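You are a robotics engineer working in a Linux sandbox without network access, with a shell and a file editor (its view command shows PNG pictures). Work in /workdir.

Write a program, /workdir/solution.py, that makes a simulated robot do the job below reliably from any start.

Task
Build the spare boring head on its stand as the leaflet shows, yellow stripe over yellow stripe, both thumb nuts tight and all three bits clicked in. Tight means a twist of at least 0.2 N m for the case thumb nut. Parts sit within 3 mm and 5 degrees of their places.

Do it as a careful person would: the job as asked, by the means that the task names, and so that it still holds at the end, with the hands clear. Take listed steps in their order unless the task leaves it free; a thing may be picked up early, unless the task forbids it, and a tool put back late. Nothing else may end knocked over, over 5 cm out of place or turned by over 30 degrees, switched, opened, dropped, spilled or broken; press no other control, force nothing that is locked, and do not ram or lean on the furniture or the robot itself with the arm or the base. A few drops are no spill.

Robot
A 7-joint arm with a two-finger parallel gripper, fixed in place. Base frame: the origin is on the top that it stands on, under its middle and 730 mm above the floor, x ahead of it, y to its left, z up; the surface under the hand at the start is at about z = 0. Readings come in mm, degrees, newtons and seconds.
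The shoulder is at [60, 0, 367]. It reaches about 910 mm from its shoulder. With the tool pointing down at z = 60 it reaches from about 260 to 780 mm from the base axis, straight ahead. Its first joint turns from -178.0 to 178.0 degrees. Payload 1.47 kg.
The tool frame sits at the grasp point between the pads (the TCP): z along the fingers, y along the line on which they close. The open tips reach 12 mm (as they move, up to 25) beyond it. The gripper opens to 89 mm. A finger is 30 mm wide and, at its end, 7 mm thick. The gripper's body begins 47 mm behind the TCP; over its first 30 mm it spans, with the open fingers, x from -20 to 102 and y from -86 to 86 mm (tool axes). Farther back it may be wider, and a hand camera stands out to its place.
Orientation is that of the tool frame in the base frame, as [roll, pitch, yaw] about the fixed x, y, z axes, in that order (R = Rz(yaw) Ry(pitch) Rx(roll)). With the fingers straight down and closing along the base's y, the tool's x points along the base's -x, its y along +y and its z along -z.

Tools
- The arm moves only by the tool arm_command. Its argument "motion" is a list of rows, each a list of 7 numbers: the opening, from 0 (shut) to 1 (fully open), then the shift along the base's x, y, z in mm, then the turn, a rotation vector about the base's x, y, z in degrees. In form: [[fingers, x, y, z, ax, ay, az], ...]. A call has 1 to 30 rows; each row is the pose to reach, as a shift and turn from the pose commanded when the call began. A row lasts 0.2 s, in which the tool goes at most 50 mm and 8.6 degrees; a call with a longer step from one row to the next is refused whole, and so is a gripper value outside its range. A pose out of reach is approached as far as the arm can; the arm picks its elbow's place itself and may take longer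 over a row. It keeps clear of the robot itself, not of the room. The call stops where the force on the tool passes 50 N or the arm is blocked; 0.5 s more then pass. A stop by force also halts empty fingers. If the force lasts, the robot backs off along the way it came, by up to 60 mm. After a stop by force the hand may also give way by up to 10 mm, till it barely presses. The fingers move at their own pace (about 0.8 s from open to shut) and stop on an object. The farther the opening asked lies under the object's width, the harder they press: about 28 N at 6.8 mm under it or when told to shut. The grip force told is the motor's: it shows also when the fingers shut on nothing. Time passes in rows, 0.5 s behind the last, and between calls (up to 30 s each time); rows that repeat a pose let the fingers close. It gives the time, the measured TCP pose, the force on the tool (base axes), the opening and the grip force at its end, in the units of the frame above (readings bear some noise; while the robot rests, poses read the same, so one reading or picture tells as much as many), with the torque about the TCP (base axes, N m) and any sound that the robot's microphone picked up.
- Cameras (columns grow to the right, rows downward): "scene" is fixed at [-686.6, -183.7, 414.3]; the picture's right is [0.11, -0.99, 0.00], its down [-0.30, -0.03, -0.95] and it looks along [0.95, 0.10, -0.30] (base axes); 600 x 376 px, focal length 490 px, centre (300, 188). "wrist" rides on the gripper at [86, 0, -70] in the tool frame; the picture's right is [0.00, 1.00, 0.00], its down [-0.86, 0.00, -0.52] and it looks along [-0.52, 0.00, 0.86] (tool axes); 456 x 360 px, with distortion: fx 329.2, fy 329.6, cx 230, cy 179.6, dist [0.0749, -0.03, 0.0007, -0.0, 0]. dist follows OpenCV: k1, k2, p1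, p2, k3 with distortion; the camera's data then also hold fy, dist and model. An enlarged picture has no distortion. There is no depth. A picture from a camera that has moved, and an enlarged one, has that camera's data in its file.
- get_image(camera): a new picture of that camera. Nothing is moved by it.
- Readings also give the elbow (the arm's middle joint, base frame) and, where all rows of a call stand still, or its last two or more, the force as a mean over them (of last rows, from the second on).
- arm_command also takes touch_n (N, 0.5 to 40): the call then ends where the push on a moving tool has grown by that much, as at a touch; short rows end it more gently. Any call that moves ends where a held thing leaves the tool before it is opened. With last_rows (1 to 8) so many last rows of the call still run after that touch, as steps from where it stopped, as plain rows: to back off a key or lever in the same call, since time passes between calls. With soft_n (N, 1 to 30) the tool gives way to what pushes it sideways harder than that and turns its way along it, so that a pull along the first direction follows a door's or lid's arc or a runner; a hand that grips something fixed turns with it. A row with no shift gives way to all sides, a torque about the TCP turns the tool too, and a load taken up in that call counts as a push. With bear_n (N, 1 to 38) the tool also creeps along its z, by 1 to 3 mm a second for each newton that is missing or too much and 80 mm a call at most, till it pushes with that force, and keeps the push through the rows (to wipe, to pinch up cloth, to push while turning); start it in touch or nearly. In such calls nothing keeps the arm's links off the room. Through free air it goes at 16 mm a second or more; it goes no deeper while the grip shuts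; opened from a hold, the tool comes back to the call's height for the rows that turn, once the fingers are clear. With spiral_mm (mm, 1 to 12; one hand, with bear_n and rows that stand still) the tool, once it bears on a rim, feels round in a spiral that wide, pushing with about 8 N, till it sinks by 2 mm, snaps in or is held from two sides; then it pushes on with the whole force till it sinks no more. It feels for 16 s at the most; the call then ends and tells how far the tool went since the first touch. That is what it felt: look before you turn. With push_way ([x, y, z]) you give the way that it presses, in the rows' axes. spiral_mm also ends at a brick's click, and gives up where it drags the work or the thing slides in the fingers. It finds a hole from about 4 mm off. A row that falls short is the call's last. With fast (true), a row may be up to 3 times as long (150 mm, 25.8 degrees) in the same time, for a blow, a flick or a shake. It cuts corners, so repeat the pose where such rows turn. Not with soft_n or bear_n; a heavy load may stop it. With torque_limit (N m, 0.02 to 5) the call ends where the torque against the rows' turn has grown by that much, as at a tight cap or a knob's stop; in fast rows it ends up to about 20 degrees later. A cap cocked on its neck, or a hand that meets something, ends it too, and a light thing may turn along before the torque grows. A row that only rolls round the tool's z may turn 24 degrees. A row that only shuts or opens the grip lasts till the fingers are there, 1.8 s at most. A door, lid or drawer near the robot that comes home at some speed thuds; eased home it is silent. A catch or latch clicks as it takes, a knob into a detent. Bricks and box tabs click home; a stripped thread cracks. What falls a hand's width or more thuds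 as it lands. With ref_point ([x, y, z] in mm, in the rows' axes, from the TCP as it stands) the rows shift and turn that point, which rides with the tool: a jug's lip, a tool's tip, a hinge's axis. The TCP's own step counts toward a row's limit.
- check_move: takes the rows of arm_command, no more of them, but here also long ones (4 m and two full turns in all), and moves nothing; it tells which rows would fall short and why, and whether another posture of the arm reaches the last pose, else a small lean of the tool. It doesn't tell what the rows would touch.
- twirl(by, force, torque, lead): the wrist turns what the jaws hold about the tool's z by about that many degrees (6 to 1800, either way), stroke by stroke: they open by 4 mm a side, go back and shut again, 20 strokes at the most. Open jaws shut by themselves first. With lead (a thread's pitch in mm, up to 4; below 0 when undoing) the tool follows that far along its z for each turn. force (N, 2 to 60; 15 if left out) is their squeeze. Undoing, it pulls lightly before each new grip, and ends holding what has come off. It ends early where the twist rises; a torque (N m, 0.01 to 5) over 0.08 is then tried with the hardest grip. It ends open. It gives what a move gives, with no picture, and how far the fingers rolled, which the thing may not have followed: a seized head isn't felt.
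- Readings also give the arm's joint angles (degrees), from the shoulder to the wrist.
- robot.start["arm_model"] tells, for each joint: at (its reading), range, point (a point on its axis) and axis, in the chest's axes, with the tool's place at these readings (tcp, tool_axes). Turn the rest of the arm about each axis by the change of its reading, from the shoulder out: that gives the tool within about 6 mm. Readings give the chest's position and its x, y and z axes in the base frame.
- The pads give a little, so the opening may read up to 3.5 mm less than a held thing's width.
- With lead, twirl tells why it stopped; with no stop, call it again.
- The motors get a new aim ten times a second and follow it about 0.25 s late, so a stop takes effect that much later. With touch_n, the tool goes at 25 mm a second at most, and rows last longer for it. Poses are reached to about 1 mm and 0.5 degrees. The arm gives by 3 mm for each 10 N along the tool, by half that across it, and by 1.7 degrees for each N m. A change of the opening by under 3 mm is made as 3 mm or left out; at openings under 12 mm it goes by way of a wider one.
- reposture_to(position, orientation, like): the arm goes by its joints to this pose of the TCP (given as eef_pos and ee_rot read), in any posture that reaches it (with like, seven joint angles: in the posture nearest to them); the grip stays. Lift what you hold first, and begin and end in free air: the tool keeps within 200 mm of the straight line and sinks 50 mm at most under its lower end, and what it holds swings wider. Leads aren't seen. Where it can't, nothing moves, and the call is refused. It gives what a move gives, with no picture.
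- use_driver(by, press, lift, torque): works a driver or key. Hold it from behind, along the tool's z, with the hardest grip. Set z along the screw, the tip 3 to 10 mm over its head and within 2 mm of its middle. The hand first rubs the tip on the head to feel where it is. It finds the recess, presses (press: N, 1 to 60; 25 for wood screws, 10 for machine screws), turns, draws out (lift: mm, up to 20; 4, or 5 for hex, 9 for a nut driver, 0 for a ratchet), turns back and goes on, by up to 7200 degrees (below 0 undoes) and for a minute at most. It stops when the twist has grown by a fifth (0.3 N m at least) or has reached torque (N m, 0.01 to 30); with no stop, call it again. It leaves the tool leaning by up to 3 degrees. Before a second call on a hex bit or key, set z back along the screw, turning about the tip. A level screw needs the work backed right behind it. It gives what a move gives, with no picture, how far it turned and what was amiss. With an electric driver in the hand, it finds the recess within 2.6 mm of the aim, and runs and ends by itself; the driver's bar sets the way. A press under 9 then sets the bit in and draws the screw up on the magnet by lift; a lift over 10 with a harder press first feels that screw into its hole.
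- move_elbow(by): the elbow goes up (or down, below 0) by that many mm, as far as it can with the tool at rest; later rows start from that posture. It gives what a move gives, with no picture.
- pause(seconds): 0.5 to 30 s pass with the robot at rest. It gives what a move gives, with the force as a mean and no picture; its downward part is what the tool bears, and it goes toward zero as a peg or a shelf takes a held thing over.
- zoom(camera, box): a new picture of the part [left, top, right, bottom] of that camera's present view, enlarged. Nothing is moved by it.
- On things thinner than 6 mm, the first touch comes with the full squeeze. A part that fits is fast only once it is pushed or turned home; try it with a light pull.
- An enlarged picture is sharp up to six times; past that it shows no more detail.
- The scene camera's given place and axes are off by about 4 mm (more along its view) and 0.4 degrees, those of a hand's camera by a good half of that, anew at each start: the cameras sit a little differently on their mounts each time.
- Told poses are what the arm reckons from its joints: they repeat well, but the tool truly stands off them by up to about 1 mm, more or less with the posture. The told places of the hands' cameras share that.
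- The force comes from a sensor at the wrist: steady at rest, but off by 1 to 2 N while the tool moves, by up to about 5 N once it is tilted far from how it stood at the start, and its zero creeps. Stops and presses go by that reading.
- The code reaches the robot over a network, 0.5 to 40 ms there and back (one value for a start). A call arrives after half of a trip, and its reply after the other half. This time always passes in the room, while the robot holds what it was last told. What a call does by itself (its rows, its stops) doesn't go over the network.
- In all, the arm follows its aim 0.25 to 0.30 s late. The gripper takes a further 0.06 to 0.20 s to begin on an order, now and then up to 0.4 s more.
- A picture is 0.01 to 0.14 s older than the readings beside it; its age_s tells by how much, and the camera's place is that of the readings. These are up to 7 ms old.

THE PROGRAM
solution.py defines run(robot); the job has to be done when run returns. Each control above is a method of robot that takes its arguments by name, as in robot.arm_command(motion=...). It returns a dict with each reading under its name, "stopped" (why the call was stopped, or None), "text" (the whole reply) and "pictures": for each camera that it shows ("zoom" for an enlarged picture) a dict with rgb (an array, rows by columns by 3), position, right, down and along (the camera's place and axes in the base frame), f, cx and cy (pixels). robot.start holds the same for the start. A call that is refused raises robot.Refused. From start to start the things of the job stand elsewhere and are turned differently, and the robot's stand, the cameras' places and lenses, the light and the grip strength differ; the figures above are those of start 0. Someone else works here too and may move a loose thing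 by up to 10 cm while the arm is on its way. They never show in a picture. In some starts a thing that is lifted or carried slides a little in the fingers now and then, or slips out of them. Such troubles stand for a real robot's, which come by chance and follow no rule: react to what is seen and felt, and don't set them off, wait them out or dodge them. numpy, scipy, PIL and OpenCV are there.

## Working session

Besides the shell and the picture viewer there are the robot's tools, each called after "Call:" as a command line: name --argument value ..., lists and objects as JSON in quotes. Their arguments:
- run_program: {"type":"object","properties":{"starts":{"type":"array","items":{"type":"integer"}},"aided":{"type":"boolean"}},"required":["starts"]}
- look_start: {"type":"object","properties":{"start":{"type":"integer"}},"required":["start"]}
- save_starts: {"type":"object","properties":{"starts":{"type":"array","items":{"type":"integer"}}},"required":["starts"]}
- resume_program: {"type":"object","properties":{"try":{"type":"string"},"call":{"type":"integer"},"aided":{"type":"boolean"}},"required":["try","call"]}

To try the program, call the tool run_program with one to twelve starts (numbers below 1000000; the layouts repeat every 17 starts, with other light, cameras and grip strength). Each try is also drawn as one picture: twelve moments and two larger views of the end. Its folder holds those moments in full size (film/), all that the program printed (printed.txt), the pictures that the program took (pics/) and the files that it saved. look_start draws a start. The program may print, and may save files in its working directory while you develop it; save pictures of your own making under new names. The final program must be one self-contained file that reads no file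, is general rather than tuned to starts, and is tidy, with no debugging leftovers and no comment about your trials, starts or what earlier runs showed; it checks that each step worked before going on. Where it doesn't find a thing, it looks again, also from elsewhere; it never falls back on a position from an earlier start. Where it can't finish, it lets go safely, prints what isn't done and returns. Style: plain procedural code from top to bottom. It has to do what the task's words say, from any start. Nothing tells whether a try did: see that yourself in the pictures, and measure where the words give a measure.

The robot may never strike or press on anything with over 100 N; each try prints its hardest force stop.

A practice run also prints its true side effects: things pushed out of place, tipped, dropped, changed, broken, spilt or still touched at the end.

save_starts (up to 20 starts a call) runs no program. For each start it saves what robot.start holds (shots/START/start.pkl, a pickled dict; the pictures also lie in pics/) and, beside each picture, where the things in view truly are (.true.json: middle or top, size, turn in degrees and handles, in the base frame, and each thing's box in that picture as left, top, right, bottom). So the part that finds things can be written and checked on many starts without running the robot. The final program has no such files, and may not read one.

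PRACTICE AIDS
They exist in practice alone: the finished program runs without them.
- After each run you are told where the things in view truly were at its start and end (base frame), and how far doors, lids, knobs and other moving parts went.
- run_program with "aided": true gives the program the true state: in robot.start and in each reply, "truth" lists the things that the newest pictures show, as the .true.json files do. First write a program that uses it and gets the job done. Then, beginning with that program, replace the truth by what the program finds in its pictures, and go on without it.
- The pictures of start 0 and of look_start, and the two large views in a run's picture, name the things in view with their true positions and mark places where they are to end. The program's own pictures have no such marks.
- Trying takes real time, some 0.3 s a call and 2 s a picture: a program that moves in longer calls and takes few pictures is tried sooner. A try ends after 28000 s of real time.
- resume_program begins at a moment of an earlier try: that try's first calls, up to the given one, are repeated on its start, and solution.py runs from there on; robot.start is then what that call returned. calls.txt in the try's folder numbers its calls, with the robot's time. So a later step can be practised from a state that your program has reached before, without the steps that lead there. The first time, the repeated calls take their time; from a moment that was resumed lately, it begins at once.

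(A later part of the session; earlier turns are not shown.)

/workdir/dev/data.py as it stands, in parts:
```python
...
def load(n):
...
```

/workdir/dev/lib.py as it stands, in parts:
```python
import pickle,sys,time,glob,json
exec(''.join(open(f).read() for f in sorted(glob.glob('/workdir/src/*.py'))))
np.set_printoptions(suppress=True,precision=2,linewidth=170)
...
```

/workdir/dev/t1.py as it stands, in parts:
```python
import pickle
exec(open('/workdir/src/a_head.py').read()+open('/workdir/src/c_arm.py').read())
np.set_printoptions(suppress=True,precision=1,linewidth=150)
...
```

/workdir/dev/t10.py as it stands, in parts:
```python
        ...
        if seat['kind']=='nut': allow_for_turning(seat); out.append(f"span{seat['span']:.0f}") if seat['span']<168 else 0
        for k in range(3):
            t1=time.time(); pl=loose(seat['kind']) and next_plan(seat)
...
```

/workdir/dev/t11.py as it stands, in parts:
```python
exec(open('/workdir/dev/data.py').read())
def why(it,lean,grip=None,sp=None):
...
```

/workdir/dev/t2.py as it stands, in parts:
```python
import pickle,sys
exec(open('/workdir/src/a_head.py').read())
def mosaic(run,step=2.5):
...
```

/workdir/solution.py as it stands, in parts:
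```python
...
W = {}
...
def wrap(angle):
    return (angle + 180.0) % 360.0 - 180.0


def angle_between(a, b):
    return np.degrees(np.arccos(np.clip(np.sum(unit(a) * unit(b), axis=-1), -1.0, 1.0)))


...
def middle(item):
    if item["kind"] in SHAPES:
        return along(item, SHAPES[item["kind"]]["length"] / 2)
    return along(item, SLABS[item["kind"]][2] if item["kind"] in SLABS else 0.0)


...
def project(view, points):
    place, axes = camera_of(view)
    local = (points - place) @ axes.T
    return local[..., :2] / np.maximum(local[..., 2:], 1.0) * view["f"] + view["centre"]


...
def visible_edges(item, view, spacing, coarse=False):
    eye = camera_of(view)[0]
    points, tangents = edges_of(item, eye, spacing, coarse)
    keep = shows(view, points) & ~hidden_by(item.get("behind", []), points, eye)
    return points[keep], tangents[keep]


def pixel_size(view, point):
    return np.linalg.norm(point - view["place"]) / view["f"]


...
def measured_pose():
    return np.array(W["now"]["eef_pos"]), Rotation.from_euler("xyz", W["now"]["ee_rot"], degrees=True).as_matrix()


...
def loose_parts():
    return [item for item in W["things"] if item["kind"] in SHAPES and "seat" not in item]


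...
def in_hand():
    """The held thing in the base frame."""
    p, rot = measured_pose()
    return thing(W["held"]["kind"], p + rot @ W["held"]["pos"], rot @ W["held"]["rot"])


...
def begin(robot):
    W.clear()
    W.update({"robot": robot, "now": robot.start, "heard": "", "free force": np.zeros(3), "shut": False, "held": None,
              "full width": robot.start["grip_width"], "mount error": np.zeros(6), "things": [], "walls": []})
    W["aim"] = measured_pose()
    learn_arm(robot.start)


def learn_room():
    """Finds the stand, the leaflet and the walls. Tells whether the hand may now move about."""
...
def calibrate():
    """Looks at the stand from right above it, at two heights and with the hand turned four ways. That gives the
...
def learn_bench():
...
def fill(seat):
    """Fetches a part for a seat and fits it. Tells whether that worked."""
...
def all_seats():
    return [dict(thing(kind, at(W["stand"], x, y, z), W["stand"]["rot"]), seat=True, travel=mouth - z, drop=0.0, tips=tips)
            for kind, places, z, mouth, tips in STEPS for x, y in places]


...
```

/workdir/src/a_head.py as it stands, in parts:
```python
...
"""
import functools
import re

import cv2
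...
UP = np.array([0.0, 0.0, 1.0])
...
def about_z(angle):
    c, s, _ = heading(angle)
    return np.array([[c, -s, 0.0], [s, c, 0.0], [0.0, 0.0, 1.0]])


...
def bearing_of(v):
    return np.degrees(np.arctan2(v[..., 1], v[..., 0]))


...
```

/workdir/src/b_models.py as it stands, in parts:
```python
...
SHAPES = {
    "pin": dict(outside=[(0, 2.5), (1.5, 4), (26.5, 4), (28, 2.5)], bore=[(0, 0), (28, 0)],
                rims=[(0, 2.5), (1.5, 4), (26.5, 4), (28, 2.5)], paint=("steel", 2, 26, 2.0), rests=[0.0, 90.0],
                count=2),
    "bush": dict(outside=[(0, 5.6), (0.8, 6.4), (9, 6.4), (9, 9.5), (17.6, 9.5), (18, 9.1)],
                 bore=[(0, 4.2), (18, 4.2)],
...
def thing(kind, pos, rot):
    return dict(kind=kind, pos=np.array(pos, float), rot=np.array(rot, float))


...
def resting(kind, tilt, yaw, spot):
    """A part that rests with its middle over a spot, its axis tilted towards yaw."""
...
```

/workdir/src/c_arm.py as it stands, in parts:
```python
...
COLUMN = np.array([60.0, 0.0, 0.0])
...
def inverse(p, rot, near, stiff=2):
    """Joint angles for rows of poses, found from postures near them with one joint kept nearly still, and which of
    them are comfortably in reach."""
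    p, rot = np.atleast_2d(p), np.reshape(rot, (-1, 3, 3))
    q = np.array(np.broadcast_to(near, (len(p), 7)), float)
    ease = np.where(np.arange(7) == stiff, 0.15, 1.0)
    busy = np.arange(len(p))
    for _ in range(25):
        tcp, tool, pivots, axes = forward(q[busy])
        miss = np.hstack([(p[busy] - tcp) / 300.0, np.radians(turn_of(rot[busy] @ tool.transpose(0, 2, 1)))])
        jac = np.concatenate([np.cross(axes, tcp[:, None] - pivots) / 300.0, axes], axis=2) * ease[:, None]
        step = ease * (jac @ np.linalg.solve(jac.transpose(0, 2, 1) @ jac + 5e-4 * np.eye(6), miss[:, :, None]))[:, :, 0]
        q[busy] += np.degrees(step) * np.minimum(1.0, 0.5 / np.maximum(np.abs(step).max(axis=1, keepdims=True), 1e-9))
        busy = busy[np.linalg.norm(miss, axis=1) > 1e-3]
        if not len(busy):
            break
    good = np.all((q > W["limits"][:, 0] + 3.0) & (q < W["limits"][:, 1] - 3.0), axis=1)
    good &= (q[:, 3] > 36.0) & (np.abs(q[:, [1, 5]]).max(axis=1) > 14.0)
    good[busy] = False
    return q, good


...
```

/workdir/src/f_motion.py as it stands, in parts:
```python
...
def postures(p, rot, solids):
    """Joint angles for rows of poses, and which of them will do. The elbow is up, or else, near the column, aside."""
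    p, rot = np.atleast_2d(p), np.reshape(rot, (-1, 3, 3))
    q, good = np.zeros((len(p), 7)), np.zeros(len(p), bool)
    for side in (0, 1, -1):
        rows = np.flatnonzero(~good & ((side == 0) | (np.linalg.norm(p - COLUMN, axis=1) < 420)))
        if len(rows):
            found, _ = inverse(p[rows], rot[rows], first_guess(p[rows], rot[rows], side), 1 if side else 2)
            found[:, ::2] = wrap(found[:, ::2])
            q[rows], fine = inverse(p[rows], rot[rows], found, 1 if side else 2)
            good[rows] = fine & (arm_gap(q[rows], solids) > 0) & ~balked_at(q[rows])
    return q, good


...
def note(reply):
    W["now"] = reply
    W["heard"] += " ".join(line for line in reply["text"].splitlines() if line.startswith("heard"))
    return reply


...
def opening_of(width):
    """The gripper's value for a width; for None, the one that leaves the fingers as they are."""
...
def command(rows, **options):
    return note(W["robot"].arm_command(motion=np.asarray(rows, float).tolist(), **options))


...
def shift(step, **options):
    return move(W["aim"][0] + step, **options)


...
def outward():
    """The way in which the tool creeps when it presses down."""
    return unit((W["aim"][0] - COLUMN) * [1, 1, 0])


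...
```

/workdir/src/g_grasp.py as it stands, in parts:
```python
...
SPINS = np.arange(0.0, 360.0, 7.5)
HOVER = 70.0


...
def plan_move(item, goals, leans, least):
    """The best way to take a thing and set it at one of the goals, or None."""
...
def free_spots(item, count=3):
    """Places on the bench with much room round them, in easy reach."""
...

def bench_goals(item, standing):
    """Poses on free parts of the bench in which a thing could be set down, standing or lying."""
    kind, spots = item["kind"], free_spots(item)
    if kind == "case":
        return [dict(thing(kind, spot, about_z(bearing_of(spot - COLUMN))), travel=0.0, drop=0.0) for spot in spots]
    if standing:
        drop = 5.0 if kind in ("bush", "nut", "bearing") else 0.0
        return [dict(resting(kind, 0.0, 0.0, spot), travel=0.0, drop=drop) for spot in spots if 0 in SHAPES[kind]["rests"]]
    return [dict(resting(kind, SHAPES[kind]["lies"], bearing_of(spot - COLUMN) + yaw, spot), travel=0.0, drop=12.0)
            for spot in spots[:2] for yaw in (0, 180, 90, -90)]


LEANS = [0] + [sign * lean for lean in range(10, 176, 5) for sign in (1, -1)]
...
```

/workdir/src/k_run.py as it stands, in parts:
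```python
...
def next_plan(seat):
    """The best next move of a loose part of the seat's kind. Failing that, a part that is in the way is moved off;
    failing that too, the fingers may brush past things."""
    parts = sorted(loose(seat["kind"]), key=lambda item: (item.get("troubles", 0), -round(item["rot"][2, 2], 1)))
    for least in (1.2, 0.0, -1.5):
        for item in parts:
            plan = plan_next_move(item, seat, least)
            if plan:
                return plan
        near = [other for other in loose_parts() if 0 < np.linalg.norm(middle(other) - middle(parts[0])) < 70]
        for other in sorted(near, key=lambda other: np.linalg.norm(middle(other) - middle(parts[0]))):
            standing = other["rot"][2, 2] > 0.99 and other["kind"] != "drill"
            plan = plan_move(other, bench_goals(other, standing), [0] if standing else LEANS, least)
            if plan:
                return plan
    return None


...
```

```bash
cd /workdir && python3 - <<'E'
p='src/c_arm.py'; s=open(p).read()
s=s.replace('''    good &= (q[:, 3] > 36.0) & (np.abs(q[:, [1, 5]]).max(axis=1) > 14.0)
''','''    good &= q[:, 3] > 36.0
''')
open(p,'w').write(s)
p='src/f_motion.py'; s=open(p).read()
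s=s.replace('''            good[rows] = fine & (arm_gap''','''            fine &= np.abs(q[rows][:, [1, 5]]).max(axis=1) > 14.0
            good[rows] = fine & (arm_gap''')
open(p,'w').write(s)
p='src/g_grasp.py'; s=open(p).read()
i=s.index('def bench_goals')
s=s[:i]+'''def bench_goals(item, tilt):
    """Poses on free parts of the bench in which a thing could be set down with its axis at a tilt."""
    kind, spots = item["kind"], free_spots(item)
    if kind == "case":
        return [dict(thing(kind, spot, about_z(bearing_of(spot - COLUMN))), travel=0.0, drop=0.0) for spot in spots]
    drop = 12.0 if tilt % 180 else 5.0 if kind in ("bush", "nut", "bearing") else 0.0
    return [dict(resting(kind, tilt, bearing_of(spot - COLUMN) + yaw, spot), travel=0.0, drop=drop)
            for yaw in ((180, 135, -135, 90, -90) if tilt % 180 else (0,)) for spot in spots]


def plan_forward(item, seat, least):
    """Into its seat if that can be done, be it only a little way; else upright onto the bench for a better grip."""
    kind = item["kind"]
    plan = plan_move(item, [seat], [0] if kind in ("bearing", "nut", "bush") else LEANS, least)
    if not plan and kind == "pin":
        started = dict(seat, pos=seat["pos"] + (seat["travel"] - 4.5) * UP, travel=4.5, tips=-2.0)
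        plan = plan_move(item, [started], LEANS, least)
    if not plan and kind not in ("drill", "cup bit"):
        plan = plan_move(item, bench_goals(item, 0.0), LEANS, least)
    return plan


def plan_next_move(item, seat, least):
    """Forward if that can be done; else onto its side where it can go on from, or upside down into the open."""
    plan = plan_forward(item, seat, least)
    if not plan and item["kind"] in SHAPES:
        goals = (goal for goal in bench_goals(item, SHAPES[item["kind"]]["lies"]) if plan_forward(goal, seat, 1.2))
        plan = plan_move(item, list(itertools.islice(goals, 3)), LEANS, least)
    if not plan and item["rot"][2, 2] < -0.99:
        plan = plan_move(item, bench_goals(item, 180.0), LEANS, least)
    return plan
'''
s=s.replace('''HOVER = 70.0
''','''LEANS = [0, 180] + [sign * lean for lean in range(10, 176, 5) for sign in (1, -1)]
HOVER = 70.0
''')
open(p,'w').write(s)
p='src/a_head.py'; s=open(p).read()
s=s.replace('import functools\n','import functools\nimport itertools\n')
open(p,'w').write(s)
p='src/k_run.py'; s=open(p).read()
s=s.replace('''            standing = other["rot"][2, 2] > 0.99 and other["kind"] != "drill"
            plan = plan_move(other, bench_goals(other, standing), [0] if standing else LEANS, least)
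''','''            standing = other["rot"][2, 2] > 0.99 and other["kind"] != "drill"
            plan = plan_move(other, bench_goals(other, 0.0 if standing else SHAPES[other["kind"]]["lies"]), LEANS, least)
''')
open(p,'w').write(s)
p='dev/t10.py'; s=open(p).read()
s=s.replace("for k in range(3):","for k in range(4):")
open(p,'w').write(s)
E
export OMP_NUM_THREADS=1 OPENBLAS_NUM_THREADS=1; (timeout 570 python3 dev/t10.py 0 3 1 4 6 7 9 10 > /tmp/a.txt 2>&1 &  timeout 570 python3 dev/t10.py 5 11 12 13 14 15 > /tmp/b.txt 2>&1; wait); cat /tmp/a.txt /tmp/b.txt | sed 's/\.0//g; s/ o10//g' | cut -c1-600
```

```text
0 33 pin@0->S0z44 [-10, 13, -4.75] c13 | nut@0->B0z0 [0, 0, 4.5] c5 | pin@92->S0z52 [-40, -6, -5.5] c23 | side @97->B98z16 [-95, 2, 4.25] c17 | side @98->S0z51 [-50, 4, -7] c17
3 56 bush@180->B180z18 [180, 6, 3.5] c22 | bush@180->B90z15 [-115, -12, 2.75] c21 | bush@90->B0z0 [-25, -7, 3.5] c12 | drive@0->S0z42 [10, 0, 11.75] c7 | side @0->S0z51 [-25, -3, 2] c9 | case@0->S0z56 [-20, 0, 11.75] c8 | nut@0->B0z0 [30, -1, 4.25] c10
1 33 pin@0->S0z44 [-10, -3, -2.5] c12 | bush@0->B0z0 [10, 0, 7.25] c8 | side @0->S0z51 [-20, 9, 11.75] c9 | beari@0->B0z0 [-10, 1, 2.75] c9
4 15 drive@0->S0z42 [-20, 0, 10.25] c8 | beari@0->B0z0 [-10, 1, 2.75] c9 | nut@0->B0z0 [0, -11.5, 6] c7
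6 23 bush@180->B90z20 [-130, -15, 0.5] c31 | bush@90->B0z1 [-30, -9, 2] c17 | nut@0->B0z0 [0, 4, 6] c4 | drill@0->S0z91 [-20, 4, -3.25] c12 | drill@0->S0z91 [-15, 2, -2.5] c11
7 21 
9 17 bush@90->B90z10 [-105, 0, 4.25] c15 | bush@90->B0z1 [65, -1, 2] c16 | beari@0->B0z0 [-15, -1, 1.25] c11
10 8 drive@0->S0z42 [15, 0, 10.25] c7
5 33 pin@0->S0z44 [-15, 14, 0.5] c14 | bush@0->B0z0 [-20, 0, 7.25] c9 | drive@0->B0z0 [0, 0, 10] c4 | bush@90->B90z10 [-80, -3, 4.25] c14 | bush@90->B0z5 [-40, -10, 1.25] c20
11 12 bush@180->B90z15 [-115, -12, 2.75] c21 | bush@90->B0z1 [65, -1, 2] c17 | cup b@74->S0z91 [-65, -9, 5] c20
12 107 nut@0->B0z0 [0, 0, 6] c3 | bush@0->B0z0 [0, 0, 4.5] c3 | pin@90->S0z52 [-40, -6, -5.5] c25 o5 | NONE pin | bush@0->B0z0 [15, 0, 7.25] c9 | bush@91->B90z10 [100, -6, 4.25] c19 | bush@90->B0z1 [-35, -6, 2] c16 | drive@0->S0z42 [10, 0, 6.5] c7
13 15 bush@72->B0z0 [-20, -7, 5] c11 | beari@0->B0z0 [-10, 1, 2.75] c10 | beari@0->B0z0 [-10, -8, 1.25] c10
14 16 
15 11 
```

```bash
cd /workdir && python3 - <<'E'
import json,glob
for f in glob.glob('/workdir/shots/10/pics/*.true.json'):
    for t in json.load(open(f))['things']:
        if any(k in t['name'] for k in ('stand','case','cup')): print(t)
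E
cat runs/030_start109/calls.txt | cut -c1-150 | head -5
cat > dev/w.py <<'E'
import pickle, time, copy
RESUME = None
np.set_printoptions(suppress=True, precision=1, linewidth=200)
D = dict(calls=0, truth=[], t0=time.time(), stand=None, n=0)
LOG = open('log.txt', 'a')
NAMES = {'bronze bush': 'bush', 'needle bearing': 'bearing', 'dowel pin': 'pin', 'gear case': 'case', 'case thumb nut': 'nut', 'dowel drill': 'drill', 'hinge cup bit': 'cup bit'}
def log(*a): print(f"[{D['calls']} {W['now']['time_s']:.0f}s]", *a, file=LOG, flush=True)
class Proxy:
    def __init__(s, r): s.r = r; s.start = r.start; s.Refused = r.Refused
    def __getattr__(s, n):
        def f(**k):
            D['calls'] += 1
            try: r = getattr(s.r, n)(**k)
            except s.Refused as e: log('   REFUSED', n, str(e)[:150]); raise
            if n == 'zoom' and r.get('truth'):
                D['truth'] = r['truth']
                for t in r['truth']:
                    if 'stand' in t['name']: D['stand'] = t
            if n != 'zoom':
                ex = [l[:170] for l in r['text'].split('\n') if not l.startswith(('chest', 'elbow', 'joint', 'time_s', 'eef', 'ee_rot', 'ft_force', 'moment', 'grip_', 'stops so', 'mean f', 'truth'))]
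                ex = ['touch' if 'as much as was asked' in l else l for l in ex]
                log('     .', n[:3], {a: b for a, b in k.items() if a in ('touch_n', 'bear_n', 'torque_limit', 'spiral_mm')} or '', r['eef_pos'], 'F', (np.array(r['ft_force']) - W['free force']), 'Mz', r['moment'][2], 'w', r['grip_width'],
                    *(['q', np.round(r['joint angles']).astype(int), 'dq', round(np.abs(np.array(k['like']) - r['joint angles']).max())] if n[:3] == 'rep' else []), *ex)
            return r
        return f
def true_near(item):
    T = [t for t in D['truth'] if NAMES.get(t['name'], t['name']) == item['kind']]
    c = middle(item) - (20 * item['rot'][:, 2] if item['kind'] == 'case' else 0)
    if not T: return ''
    t = min(T, key=lambda t: np.linalg.norm(t['centre'] - c))
    return f"true-est {np.array(t['centre']) - c} tilt {t.get('tilt')} vs {angle_between(item['rot'][:, 2], UP):.1f}" + (f" yaw {wrap(t['yaw'] + 180 - bearing_of(item['rot'][:, 0])):.2f}" if item['kind'] == 'case' else '')
def snap(name, items, view):
    im = view['rgb'].copy()
    for it, col in zip(items, ((0, 255, 0), (255, 0, 255))):
        for u in project(view, visible_edges(it, view, max(0.7, 3 * pixel_size(view, middle(it))))[0]):
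            im[int(np.clip(round(u[1]), 0, im.shape[0] - 1)), int(np.clip(round(u[0]), 0, im.shape[1] - 1))] = col
    cv2.imwrite(f"v{D['calls']:04d}_{name}.jpg", im[..., ::-1])
def wrapf(name, after=None, before=None):
    f = globals()[name]
    def g(*a, **k):
        if before: before(*a, **k)
        r = f(*a, **k)
        if after: after(r, *a, **k)
        return r
    globals()[name] = g
def save(tag):
    def clean(v): return {k: x for k, x in v.items()}
    pickle.dump(({k: v for k, v in W.items() if k not in ('robot', 'now', 'last')}, D), open(f"state_{D['calls']}.pkl", 'wb')); log('STATE', tag, f"real {time.time() - D['t0']:.0f}")
def b_fill(seat): save(f"{D['n']} {seat['kind']}")
def a_fill(r, seat): D['n'] += bool(r); log('FILLED' if r else 'FAILED', seat['kind'])
wrapf('fill', a_fill, b_fill)
wrapf('next_plan', lambda p, s: log(' plan', p and (p['item']['kind'], middle(p['item']), round(angle_between(p['item']['rot'][:, 2], UP)), p['grip'], 'seat' in p['goal'], round(p['cost'], 1))))
wrapf('look_again', lambda r, it: log('  look', r and (round(r['match'], 2), middle(r) - middle(it), true_near(r))))
def a_hold(r):
    part, seen, views = W['last']; log('  hold', r, round(seen['match'], 2), 'fit-nom', seen['pos'] - part['pos'], round(angle_between(seen['rot'][:, 2], part['rot'][:, 2]), 1), 'NOM', true_near(part), 'FIT', true_near(seen)); snap('hold', [seen, part], views[0])
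    pickle.dump((part, views[0], W['mount error'], measured_pose(), D['truth']), open(f"hold_{D['calls']}.pkl", 'wb'))
wrapf('check_hold', a_hold)
def a_height(r, seat):
    item, seen, views = W['last']; log('  height', r and round(r, 1), round(seen['match'], 2), 'SEAT', true_near(item)); snap('height', [seen], views[0])
wrapf('height_in_seat', a_height)
for n in ('take', 'carry', 'work_down', 'press', 'grip_in_seat', 'click_in', 'screw_down', 'look_for', 'put_aside', 'inspect', 'calibrate'):
    wrapf(n, lambda r, *a, n=n, **k: log('  ' + n, r))
wrapf('wobble', lambda r, *a: log('    wobbled to', round(in_hand()['pos'][2], 1)))
wrapf('travel', lambda r, *a: r or log('  travel FAILED', a[0]))
wrapf('learn_bench', lambda r: log('BENCH', W['mount error'], 'stand', W['stand']['pos'], round(bearing_of(W['stand']['rot'][:, 0]), 2), round(W['stand']['match'], 2), D['stand'] and (D['stand']['centre'], D['stand']['yaw']), len(loose_parts()), [(t['kind'][:3], round(t['match'], 2)) for t in loose_parts() if t['match'] < .6]))
STOP = 99
_run = run
def run(robot):
    if RESUME is None and STOP == 99:
        W['now'] = robot.start; W['free force'] = np.zeros(3); _run(Proxy(robot)); log('END'); return
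    begin(Proxy(robot))
    if RESUME:
        w, d = pickle.load(open(RESUME, 'rb')); W.update(w); D.update(d, t0=time.time())
    else:
        learn_room(); calibrate(); learn_bench()
    seats = all_seats()[D['n']:STOP]
    while seats and fill(seats[0]): seats.pop(0)
    save('end'); print('left', len(seats))
E
cat > dev/build.py <<'E'
import sys,glob
src=''.join(open(f).read() for f in sorted(glob.glob('/workdir/src/*.py')))
for extra in sys.argv[1:]:
    if extra.endswith('.py'): src+='\n'+open(extra).read()
    elif extra.endswith('.pkl'): src=src.replace('RESUME = None','RESUME = %r'%('/workdir/'+extra))
    else: src=src.replace('STOP = 99','STOP = '+extra)
open('/workdir/solution.py','w').write(src)
E
python3 dev/build.py dev/w.py 8
```

```text
{'name': 'gear case', 'centre': [253.0, -59.0, 20.0], 'size': [160.0, 48.0, 40.0], 'yaw': -154.0, 'tilt': 0, 'foot_top_z': [0.0, 40.0], 'box': [235, -2, 257, 6]}
{'name': 'case thumb nut', 'centre': [659.0, -301.0, 9.0], 'size': [26.0, 26.0, 18.0], 'yaw': 3.0, 'tilt': 0, 'foot_top_z': [0.0, 18.0], 'box': [69, 222, 89, 239]}
{'name': 'case thumb nut', 'centre': [590.0, -66.0, 9.0], 'size': [26.0, 26.0, 18.0], 'yaw': 97.0, 'tilt': 0, 'foot_top_z': [0.0, 18.0], 'box': [214, 186, 231, 204]}
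{'name': 'hinge cup bit', 'centre': [141.0, -178.0, 12.0], 'size': [35.0, 35.0, 58.0], 'yaw': 22.0, 'tilt': 75, 'foot_top_z': [-13.0, 37.0]}
{'name': 'gear case', 'centre': [253.0, -59.0, 20.0], 'size': [160.0, 48.0, 40.0], 'yaw': -154.0, 'tilt': 0, 'foot_top_z': [0.0, 40.0]}
{'name': 'case thumb nut', 'centre': [659.0, -301.0, 9.0], 'size': [26.0, 26.0, 18.0], 'yaw': 3.0, 'tilt': 0, 'foot_top_z': [0.0, 18.0], 'box': [268, 171, 275, 180]}
{'name': 'case thumb nut', 'centre': [590.0, -66.0, 9.0], 'size': [26.0, 26.0, 18.0], 'yaw': 97.0, 'tilt': 0, 'foot_top_z': [0.0, 18.0]}
{'name': 'hinge cup bit', 'centre': [141.0, -178.0, 12.0], 'size': [35.0, 35.0, 58.0], 'yaw': 22.0, 'tilt': 75, 'foot_top_z': [-13.0, 37.0], 'box': [280, 263, 300, 281]}
1 1.8 s arm_command
2 5.2 s reposture_to
3 7.9 s arm_command
4 9.2 s arm_command
5 10.7 s arm_command
```

Call:
run_program --starts '[27]' --aided true

```text
start 27: the program ran to its end; ended at 645 s after 550 calls; force stops 0; side effects: none; picture: runs/031_start27/film.png
truly, at the start (base frame, mm): bronze bush middle [561.0, -359.0, 9.0], turned -27.0 degrees; side spindle middle [632.0, -385.0, 30.0], turned 29.0 degrees; bronze bush middle [476.0, -317.0, 19.0], turned 13.0 degrees; drive spindle middle [805.0, -118.0, 34.0], turned 106.0 degrees; needle bearing middle [35.0, -302.0, 6.0], turned 33.0 degrees; bronze bush middle [633.0, -112.0, 9.0], turned -25.0 degrees; side spindle middle [353.0, -376.0, 30.0], turned -33.0 degrees; needle bearing middle [69.0, -396.0, 6.0], turned -77.0 degrees; dowel pin middle [592.0, -358.0, 14.0], turned -62.0 degrees; dowel pin middle [580.0, -324.0, 14.0], turned -56.0 degrees; gear case middle [253.0, -59.0, 20.0], turned -154.0 degrees; case thumb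 nut middle [659.0, -301.0, 9.0], turned 3.0 degrees; case thumb nut middle [590.0, -66.0, 9.0], turned 97.0 degrees; dowel drill middle [212.0, -336.0, 34.0], turned 71.0 degrees; hinge cup bit middle [141.0, -178.0, 12.0], turned 22.0 degrees; dowel drill middle [161.0, -319.0, 34.0], turned 71.0 degrees
truly, at the end (base frame, mm): side spindle middle [424.0, -255.0, 80.0], turned 82.0 degrees; needle bearing middle [408.0, -391.0, 6.0], turned 111.0 degrees; drive spindle middle [401.0, -261.0, 75.0], turned 125.0 degrees; needle bearing middle [35.0, -302.0, 6.0], turned 33.0 degrees; side spindle middle [377.0, -255.0, 80.0], turned 3.0 degrees; needle bearing middle [69.0, -396.0, 6.0], turned -77.0 degrees; dowel pin middle [450.0, -270.0, 58.0], turned 157.0 degrees; dowel pin middle [350.0, -246.0, 58.0], turned 63.0 degrees; gear case middle [253.0, -59.0, 20.0], turned -154.0 degrees; case thumb nut middle [590.0, -66.0, 9.0], turned 97.0 degrees; dowel drill middle [212.0, -336.0, 34.0], turned 71.0 degrees; hinge cup bit middle [141.0, -178.0, 12.0], turned 22.0 degrees; dowel drill middle [161.0, -319.0, 34.0], turned 71.0 degrees; bit holder middle [161.0, -319.0, 11.0], turned 161.0 degrees; spindle holder middle [655.0, -213.0, 14.0], turned -180.0 degrees; leaflet middle [349.0, -570.0, 133.0], turned -176.0 degrees
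left 0
```

```bash
cd /workdir/runs/031_start27 && tail -1 calls.txt; grep -v '      \.' log.txt | grep -v 'take True\|carry True\|work_down True' | cut -c1-230 | head -70
```

```text
550 645.5 s zoom
[85 45s]   calibrate True
[171 139s]   inspect True
[176 144s]   inspect True
[181 151s]   inspect True
[181 151s] BENCH [-0.   0.2  1.   0.2 -0.  -0. ] stand [ 400.4 -257.6    0. ] 0.18 0.75 None 15 [('sid', np.float64(0.58)), ('bea', np.float64(0.59)), ('pin', np.float64(0.59))]
[181 151s] STATE 0 pin real 143
[181 151s]  plan ('pin', array([ 592.6, -357.7,   14. ]), 0, array([ 0., 23., -4.,  6.]), True, np.float64(4.6))
[184 171s]   look (np.float64(0.84), array([-0.3,  0.4, -0. ]), 'true-est [-0.4 -0.7  0. ] tilt 0 vs 0.0')
[193 186s]   hold True 0.78 fit-nom [ 0.  -0.   0.2] 0.0 NOM true-est [0.4 0.2 0.6] tilt 0 vs 0.1 FIT true-est [0.4 0.3 0.4] tilt 0 vs 0.1
[206 206s]     wobbled to 42.6
[215 216s]   height -0.1 0.84 SEAT true-est [-0.4 -0.6 -0. ] tilt 0 vs 0.0
[215 216s] FILLED pin
[215 216s] STATE 1 pin real 187
[215 216s]  plan ('pin', array([ 580.5, -323.5,   14. ]), 0, array([ 0., 23., -4.,  6.]), True, np.float64(4.5))
[219 221s]   look (np.float64(0.88), array([-0.3,  0. , -0. ]), 'true-est [-0.2 -0.5  0. ] tilt 0 vs 0.0')
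[231 237s]   hold True 0.78 fit-nom [ 0.1 -0.  -0.1] 0.2 NOM true-est [-0.4 -0.3  0. ] tilt 0 vs 0.2 FIT true-est [-0.5 -0.2  0.1] tilt 0 vs 0.1
[240 247s]   work_down False
[246 261s]   put_aside [464.1  -3.5  12. ]
[251 266s]   inspect True
[251 266s]   look_for True
[251 266s]  plan ('pin', array([464.5,  -3.5,  14.4]), 0, array([ 0., 23., -4.,  6.]), True, np.float64(4.5))
[254 270s]   look (np.float64(0.9), array([-0.4, -0.2, -0. ]), 'true-est [-0.1 -0.3 -0.3] tilt 0 vs 0.0')
[265 285s]   hold True 0.76 fit-nom [ 0.1 -0.   0.1] 0.1 NOM true-est [-0.5 -0.2 -0.4] tilt 1 vs 0.1 FIT true-est [-0.5 -0.1 -0.5] tilt 1 vs 0.2
[275 302s]     wobbled to 45.3
[276 308s]     wobbled to 42.6
[282 314s]   height -0.1 0.8 SEAT true-est [-0.3 -0.3 -0. ] tilt 0 vs 0.0
[282 314s] FILLED pin
[282 314s] STATE 2 bush real 260
[282 314s]  plan ('bush', array([ 633.2, -111.7,    9. ]), 0, array([ 0. , 15.5,  0. ,  4.5]), True, np.float64(4.4))
[286 319s]   look (np.float64(0.88), array([-0.1,  0.2, -0.1]), 'true-est [-0.1 -0.5  0.1] tilt 0 vs 0.0')
[295 332s]   hold True 0.78 fit-nom [-0.   0.  -0.4] 0.3 NOM true-est [-0.3 -0.2 -0.1] tilt 0 vs 0.0 FIT true-est [-0.3 -0.3  0.3] tilt 0 vs 0.3
[301 339s]   height 0.2 0.87 SEAT true-est [-0.4 -0.4 -0. ] tilt 0 vs 0.0
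[301 339s] FILLED bush
[301 339s] STATE 3 bush real 277
[301 339s]  plan ('bush', array([ 561.7, -358.8,    8.9]), 0, array([ 0. , 15.5, -4. ,  4.5]), True, np.float64(5.7))
[305 344s]   look (np.float64(0.85), array([-0.4,  0.3, -0.1]), 'true-est [-0.3 -0.5  0.2] tilt 0 vs 0.0')
[314 357s]   hold True 0.72 fit-nom [-0.  -0.   0.3] 0.9 NOM true-est [-1.  -0.  -0.1] tilt 0 vs 0.1 FIT true-est [-0.8 -0.  -0.4] tilt 0 vs 0.9
[326 369s]   work_down False
[333 385s]   put_aside [462.7  -2.5  12. ]
[338 390s]   inspect True
[338 390s]   look_for True
[338 390s]  plan ('bush', array([462.1,  -2.9,   9.2]), 0, array([ 0. , 15.5, -4. ,  4.5]), True, np.float64(5.7))
[341 394s]   look (np.float64(0.9), array([-0.3,  0.2, -0.1]), 'true-est [ 0.2 -0.4 -0.2] tilt 0 vs 0.0')
[353 411s]   hold True 0.75 fit-nom [ 0.1  0.1 -0.6] 0.9 NOM true-est [ 0.4 -0.2  0.3] tilt 1 vs 0.2 FIT true-est [ 0.4 -0.3  0.9] tilt 1 vs 0.7
[358 417s]   height -0.4 0.92 SEAT true-est [-0.3 -0.5 -0. ] tilt 0 vs 0.0
[358 417s] FILLED bush
[358 417s] STATE 4 bush real 337
[445 500s]   inspect True
[445 500s]   look_for True
[445 500s]  plan ('bush', array([ 475.8, -316.4,   20. ]), 6, array([ 0. , 15.5,  0. ,  4.5]), True, np.float64(5.8))
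[448 506s]   look (np.float64(0.87), array([ 0.3, -0.1, -1.8]), 'true-est [-0.1 -0.5  0.9] tilt 0 vs 0.2')
[460 521s]   hold True 0.83 fit-nom [0.1 0.1 0.1] 1.1 NOM true-est [ 0.1 -0.1  0.7] tilt 0 vs 0.2 FIT true-est [ 0.2 -0.2  0.5] tilt 0 vs 1.3
[467 529s]   height -0.6 0.8 SEAT true-est [-0.3 -0.3 -0. ] tilt 0 vs 0.0
[467 529s] FILLED bush
[467 529s] STATE 5 drive spindle real 429
[467 529s]  plan ('drive spindle', array([ 805. , -117.5,   34. ]), 0, array([15. , 50.5,  0. , 10.2]), True, np.float64(7.5))
[471 537s]   look (np.float64(0.91), array([ 0.1, -0.1,  0. ]), 'true-est [-0.2 -0.4 -0. ] tilt 0 vs 0.0')
[483 554s]   inspect True
[483 554s]   look_for True
[483 554s]   take False
[483 554s]  plan ('drive spindle', array([ 806.5, -119.4,   34.2]), 0, array([15. , 50.5,  0. , 10.2]), True, np.float64(7.5))
[486 561s]   look (np.float64(0.93), array([-0. ,  0.5,  0. ]), 'true-est [-0.4 -0.1 -0.2] tilt 0 vs 0.0')
[498 578s]   hold True 0.85 fit-nom [ 0.   0.  -0.6] 0.1 NOM true-est [-0.2  0.4 -0.3] tilt 0 vs 0.2 FIT true-est [-0.2  0.3  0.3] tilt 0 vs 0.2
[506 588s]   height -1.9 0.81 SEAT true-est [ 0.6 -0.4 -1. ] tilt 0 vs 0.0
[506 588s] FILLED drive spindle
[506 588s] STATE 6 side spindle real 476
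[506 588s]  plan ('side spindle', array([ 632.6, -384.4,   29.4]), 0, array([ 0., 48.,  0., 10.]), True, np.float64(3.9))
[510 593s]   look (np.float64(0.79), array([-0.3,  0. , -0.1]), 'true-est [-0.3 -0.6  0.7] tilt 0 vs 0.0')
[519 606s]   hold True 0.64 fit-nom [ 0.2  0.1 -0.7] 0.3 NOM true-est [ 0.1 -0.9  0.1] tilt 1 vs 0.1 FIT true-est [ 0.1 -0.9  0.7] tilt 1 vs 0.3
[528 617s]   height -1.6 0.81 SEAT true-est [-0.3 -0.5 -0.5] tilt 0 vs 0.0
```

```bash
cd /workdir/runs/031_start27 && L(){ awk -v a=$1 -v b=$2 '{n=substr($1,2)+0} n>=a&&n<=b' log.txt | cut -c1-210 | sed 's/  */ /g'; }; L 185 214; echo; L 232 240; echo; L 315 326; echo; L 472 478
```

```text
[185 171s] . arm [596.5, -358.5, 111.4] F [ 0.1 -0.3 0.3] Mz 0.01 w 17.9
[186 173s] . arm {'touch_n': 6.0} [596.4, -358.5, 44.5] F [0.1 0.1 0.2] Mz 0.01 w 17.9
[187 176s] . arm {'touch_n': 3.0} [596.2, -358.2, 41.9] F [ 0.1 -0. 0.2] Mz 0.01 w 17.9
[188 178s] . arm [596.2, -358.2, 41.9] F [0.1 0.1 0.2] Mz 0.0 w 8.1
[189 179s] . arm [595.9, -358.5, 64.5] F [-0. 0.2 0.2] Mz 0.01 w 8.1
[190 181s] . arm [596.0, -358.5, 92.3] F [0.1 0.1 0.2] Mz 0.0 w 8.1
[190 182s] take True
[191 182s] . rep [446.9, -272.0, 198.4] F [0.1 0.2 0.1] Mz 0.0 w 8.1 q [-31 11 -4 126 1 42 106] dq 4
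[192 185s] . rep [446.5, -271.7, 127.3] F [-0.2 0.1 -0.1] Mz 0.0 w 8.1 q [-35 20 0 128 1 32 106] dq 0
[193 186s] hold True 0.78 fit-nom [ 0. -0. 0.2] 0.0 NOM true-est [0.4 0.2 0.6] tilt 0 vs 0.1 FIT true-est [0.4 0.3 0.4] tilt 0 vs 0.1
[194 186s] . arm [447.0, -271.6, 101.0] F [-0.1 0.2 -0.1] Mz 0.0 w 8.1
[195 187s] . arm [447.0, -271.6, 100.9] F [0.1 0.1 0.2] Mz 0.0 w 8.1
[196 188s] . arm [448.1, -272.1, 100.6] F [-0.1 0.1 0.1] Mz 0.01 w 8.1
[197 189s] . arm [446.6, -272.2, 101.4] F [-0.1 0.2 0.2] Mz 0.0 w 8.1
[197 190s] carry True
[198 190s] . arm {'touch_n': 4.0} [447.4, -272.2, 91.8] F [ 0.8 -0.2 -1.8] Mz 0.01 w 8.1 touch
[199 192s] . arm {'touch_n': 4.0} [447.5, -272.3, 91.8] F [0.1 0.2 0.2] Mz 0.01 w 8.1 touch
[200 193s] . arm {'touch_n': 4.0} [447.5, -272.3, 91.8] F [0. 0.3 0.1] Mz 0.0 w 8.1 touch
[201 194s] . arm {'touch_n': 4.0} [447.5, -272.3, 91.7] F [0.2 0.1 0. ] Mz 0.01 w 8.1 touch
[202 196s] . arm {'touch_n': 4.0} [447.4, -272.3, 91.6] F [0.1 0. 0. ] Mz 0.0 w 8.1 touch
[203 197s] . arm {'touch_n': 4.0} [447.4, -272.3, 91.6] F [0.2 0. 0. ] Mz 0.01 w 8.1 touch
[204 198s] . arm {'touch_n': 4.0} [447.4, -272.2, 91.5] F [0.4 0.1 0.1] Mz 0.01 w 8.1 touch
[205 199s] . arm {'touch_n': 4.0} [447.4, -272.2, 91.4] F [0.4 0. 0.1] Mz 0.01 w 8.1 touch
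[206 200s] . arm {'bear_n': 13.0} [447.2, -271.9, 84.5] F [-2. 2.1 13.4] Mz 0.01 w 8.1
[206 206s] wobbled to 42.6
[206 206s] work_down True
[207 206s] . arm [447.2, -271.9, 84.5] F [-0.7 0.1 5.6] Mz 0.01 w 8.1
[208 208s] . arm [447.2, -271.9, 84.5] F [ 2.8 -0.2 2.4] Mz -0.01 w 8.1
[209 209s] . arm [447.3, -271.9, 84.5] F [ 1.3 -0.4 0.6] Mz -0.01 w 8.1
[210 210s] . arm [447.4, -271.9, 84.5] F [-2.1 0.5 1.5] Mz 0.0 w 8.1
[211 211s] . arm [447.4, -271.9, 84.5] F [-2.3 0.1 -1.3] Mz 0.0 w 8.1
[212 212s] . arm [447.3, -271.9, 84.6] F [ 0.1 -0.3 -2.9] Mz 0.0 w 8.1
[213 213s] . arm [447.6, -271.8, 85.8] F [ 0.4 0. -0.2] Mz 0.01 w 14.0
[214 214s] . arm [447.6, -271.3, 129.8] F [ 0. -0.1 0. ] Mz 0.0 w 14.0

[232 237s] . arm [353.2, -244.0, 101.2] F [ 0.2 -0.2 0.1] Mz 0.0 w 8.1
[232 238s] carry True
[233 238s] . arm {'touch_n': 4.0} [353.4, -243.9, 96.9] F [-0.3 0.1 0.6] Mz 0.01 w 8.1 touch
[234 240s] . arm {'touch_n': 4.0} [353.4, -243.9, 96.8] F [-0.1 0.2 0.6] Mz 0.01 w 8.1 touch
[235 241s] . arm {'touch_n': 4.0} [353.4, -243.9, 96.8] F [-0.2 0.1 0.5] Mz 0.01 w 8.1 touch
[236 242s] . arm {'touch_n': 4.0} [353.4, -243.9, 96.8] F [-0.3 0. 0.3] Mz 0.01 w 8.1 touch
[237 243s] . arm {'touch_n': 4.0} [353.4, -243.9, 96.8] F [-0.1 0.1 0.5] Mz 0.01 w 8.1 touch
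[238 244s] . arm {'touch_n': 4.0} [353.4, -243.9, 96.8] F [-0.1 0.1 0.4] Mz 0.0 w 8.1 touch
[239 245s] . arm {'touch_n': 4.0} [353.4, -243.9, 96.8] F [-0.3 -0.1 0.7] Mz 0.01 w 8.1 touch
[240 246s] . arm {'touch_n': 4.0} [353.4, -243.7, 96.5] F [ 0.5 -0.1 -1.4] Mz 0.01 w 8.1 touch
[240 247s] work_down False

[315 357s] . arm [427.6, -254.3, 94.1] F [-0.4 0.2 0. ] Mz 0.0 w 18.4
[316 358s] . arm [427.6, -254.3, 94.3] F [-0.2 0.1 0.1] Mz 0.0 w 18.4
[317 359s] . arm [428.9, -254.5, 95.3] F [-0.1 0. -0.1] Mz 0.0 w 18.4
[318 360s] . arm [427.5, -254.6, 94.0] F [ 0.3 0.2 -0.3] Mz 0.01 w 18.4
[318 361s] carry True
[319 361s] . arm {'touch_n': 4.0} [428.3, -254.9, 90.6] F [-0.2 -0.5 0.5] Mz 0.0 w 18.4 touch
[320 362s] . arm {'touch_n': 4.0} [428.3, -254.9, 90.6] F [ 0. -0.1 0.4] Mz 0.0 w 18.4 touch
[321 363s] . arm {'touch_n': 4.0} [428.3, -254.9, 90.6] F [-0.1 -0.4 0.7] Mz 0.01 w 18.4 touch
[322 364s] . arm {'touch_n': 4.0} [428.3, -254.9, 90.6] F [-0.3 -0.2 0.6] Mz 0.0 w 18.4 touch
[323 365s] . arm {'touch_n': 4.0} [428.3, -254.9, 90.5] F [ 0. -0.2 0.5] Mz 0.01 w 18.4 touch
[324 366s] . arm {'touch_n': 4.0} [428.3, -254.9, 90.5] F [ 0. -0.2 0.6] Mz 0.0 w 18.4 touch
[325 367s] . arm {'touch_n': 4.0} [428.3, -254.9, 90.5] F [ 0.1 -0.3 0.7] Mz 0.0 w 18.4 touch
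[326 368s] . arm {'touch_n': 4.0} [428.3, -254.9, 90.5] F [ 0. -0.4 0.5] Mz 0.0 w 18.4 touch
[326 369s] work_down False

[472 537s] . arm [791.5, -99.9, 132.8] F [-0.1 0. 0.2] Mz 0.01 w 24.8
[473 538s] . arm {'touch_n': 6.0} [802.5, -113.8, 67.7] F [-0.1 0. -0. ] Mz 0.01 w 24.8
[474 541s] . arm {'touch_n': 3.0} [803.1, -114.7, 65.1] F [-0. -0.2 0.2] Mz 0.02 w 24.8
[475 543s] . arm [803.1, -114.7, 65.1] F [-0.1 -0.2 0.4] Mz 0.02 w 14.7
[476 544s] . arm [802.4, -114.8, 86.8] F [ 0.1 0.1 -0.9] Mz 0.01 w 14.7
[477 546s] . arm [802.3, -114.4, 114.3] F [ 0.1 -0.2 0.2] Mz 0.01 w 0.0 stopped in row 3: the held thing left the tool; the commanded pose is now the measured one
[478 547s] . arm [802.5, -114.3, 114.5] F [-0. 0. -0.] Mz 0.01 w 88.8
```

```bash
cd /workdir && cat > dev/x5.py <<'E'
def run(robot):
    np.set_printoptions(suppress=True,precision=1,linewidth=200)
    begin(robot); W['full width']=88.8; shift(30*UP,rest=2)
    r=outward(); t=np.cross(UP,r); B=np.array([r,t,UP]); p0=W['aim'][0].copy()
    def e(): return (B@(measured_pose()[0]-W['aim'][0])).round(1).tolist()
    for name,d in (('r',r),('t',t)):
        out=[]
        for k in [1]*5+[-1]*5: shift(0.3*k*d); out.append(round(float(d@(measured_pose()[0]-p0)),1))
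        print(name,out)
    out=[]
    for k in range(6): shift(-4*UP+0.3*(k%2)*r+0.3*(k%3==0)*t,pace=2); out.append(e())
    print('down',out); out=[]
    for k in range(4): shift(6*UP,pace=3); out.append(e())
    print('up',out); out=[]
    for k in range(3): note(robot.pause(seconds=1.5)); out.append(e())
    print('wait',out); out=[]
    for d in (r,-r,t,-t,r+t):
        shift(4*d); shift(-4*d); out.append(e())
    print('from side',out); out=[]
    for d in (r,-r,t,-t,r+t):
        shift(4*d+8*UP); shift(-4*d); shift(-8*UP,pace=2); out.append(e())
    print('side then down',out); out=[]
    for d in (r,-r,t,-t,r+t):
        command([[opening_of(None),*(a*d),0,0,0] for a in (2,-1.5,1,-0.7,0.4,-0.2,0,0)]); out.append(e())
    print('dither',out)
E
python3 dev/build.py dev/x5.py
```

```text
(no output)
```

Call:
resume_program --try "031_start27" --call 282

```text
start 27: the program ran to its end; ended at 389 s after 64 calls; force stops 0; side effects: none; picture: runs/032_start27/film.png
truly, at the start (base frame, mm): bronze bush middle [561.0, -359.0, 9.0], turned -27.0 degrees; side spindle middle [632.0, -385.0, 30.0], turned 29.0 degrees; bronze bush middle [476.0, -317.0, 19.0], turned 13.0 degrees; drive spindle middle [805.0, -118.0, 34.0], turned 106.0 degrees; needle bearing middle [35.0, -302.0, 6.0], turned 33.0 degrees; bronze bush middle [633.0, -112.0, 9.0], turned -25.0 degrees; side spindle middle [353.0, -376.0, 30.0], turned -33.0 degrees; needle bearing middle [69.0, -396.0, 6.0], turned -77.0 degrees; dowel pin middle [592.0, -358.0, 14.0], turned -62.0 degrees; dowel pin middle [580.0, -324.0, 14.0], turned -56.0 degrees; gear case middle [253.0, -59.0, 20.0], turned -154.0 degrees; case thumb nut middle [659.0, -301.0, 9.0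], turned 3.0 degrees; case thumb nut middle [590.0, -66.0, 9.0], turned 97.0 degrees; dowel drill middle [212.0, -336.0, 34.0], turned 71.0 degrees; hinge cup bit middle [141.0, -178.0, 12.0], turned 22.0 degrees; dowel drill middle [161.0, -319.0, 34.0], turned 71.0 degrees
truly, at the end (base frame, mm): bronze bush middle [561.0, -359.0, 9.0], turned -27.0 degrees; side spindle middle [632.0, -385.0, 30.0], turned 29.0 degrees; needle bearing middle [408.0, -391.0, 6.0], turned 111.0 degrees; bronze bush middle [476.0, -317.0, 19.0], turned 13.0 degrees; drive spindle middle [805.0, -118.0, 34.0], turned 106.0 degrees; needle bearing middle [35.0, -302.0, 6.0], turned 33.0 degrees; bronze bush middle [633.0, -112.0, 9.0], turned -25.0 degrees; side spindle middle [353.0, -376.0, 30.0], turned -33.0 degrees; needle bearing middle [69.0, -396.0, 6.0], turned -77.0 degrees; dowel pin middle [450.0, -270.0, 58.0], turned 157.0 degrees; dowel pin middle [350.0, -246.0, 58.0], turned 63.0 degrees; gear case middle [253.0, -59.0, 20.0], turned -154.0 degrees; case thumb nut middle [659.0, -301.0, 9.0], turned 3.0 degrees; case thumb nut middle [590.0, -66.0, 9.0], turned 97.0 degrees; dowel drill middle [212.0, -336.0, 34.0], turned 71.0 degrees; hinge cup bit middle [141.0, -178.0, 12.0], turned 22.0 degrees
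r [-0.3, 0.6, 0.5, 1.2, 1.2, 1.2, 1.2, 1.2, 0.7, -0.1]
t [0.3, 0.3, 0.9, 1.5, 1.5, 1.5, 1.5, 0.7, 0.8, 0.1]
down [[-0.0, 0.2, 0.4], [-0.1, -0.1, 0.5], [0.1, 0.2, 0.7], [0.3, -0.3, 0.2], [0.1, -0.3, 0.6], [0.3, -0.1, 0.0]]
up [[0.3, -0.4, 0.5], [0.2, 0.1, 0.2], [0.2, 0.1, 0.6], [0.2, -0.2, 0.0]]
wait [[0.2, -0.2, -0.1], [0.2, -0.2, -0.1], [0.2, -0.2, -0.1]]
from side [[-0.1, -0.0, 0.7], [0.3, -0.0, 0.7], [0.2, 0.2, 0.6], [0.1, -0.1, 0.2], [0.2, -0.2, 0.3]]
side then down [[-0.4, -0.2, 0.6], [-0.2, -0.2, 0.0], [0.1, -0.1, 0.3], [-0.3, -0.1, 0.2], [-0.1, 0.1, -0.2]]
dither [[-0.3, -0.2, -0.1], [0.2, -0.2, -0.1], [0.2, -0.1, 0.1], [-0.1, 0.2, 0.8], [-0.4, -0.1, 0.5]]
```

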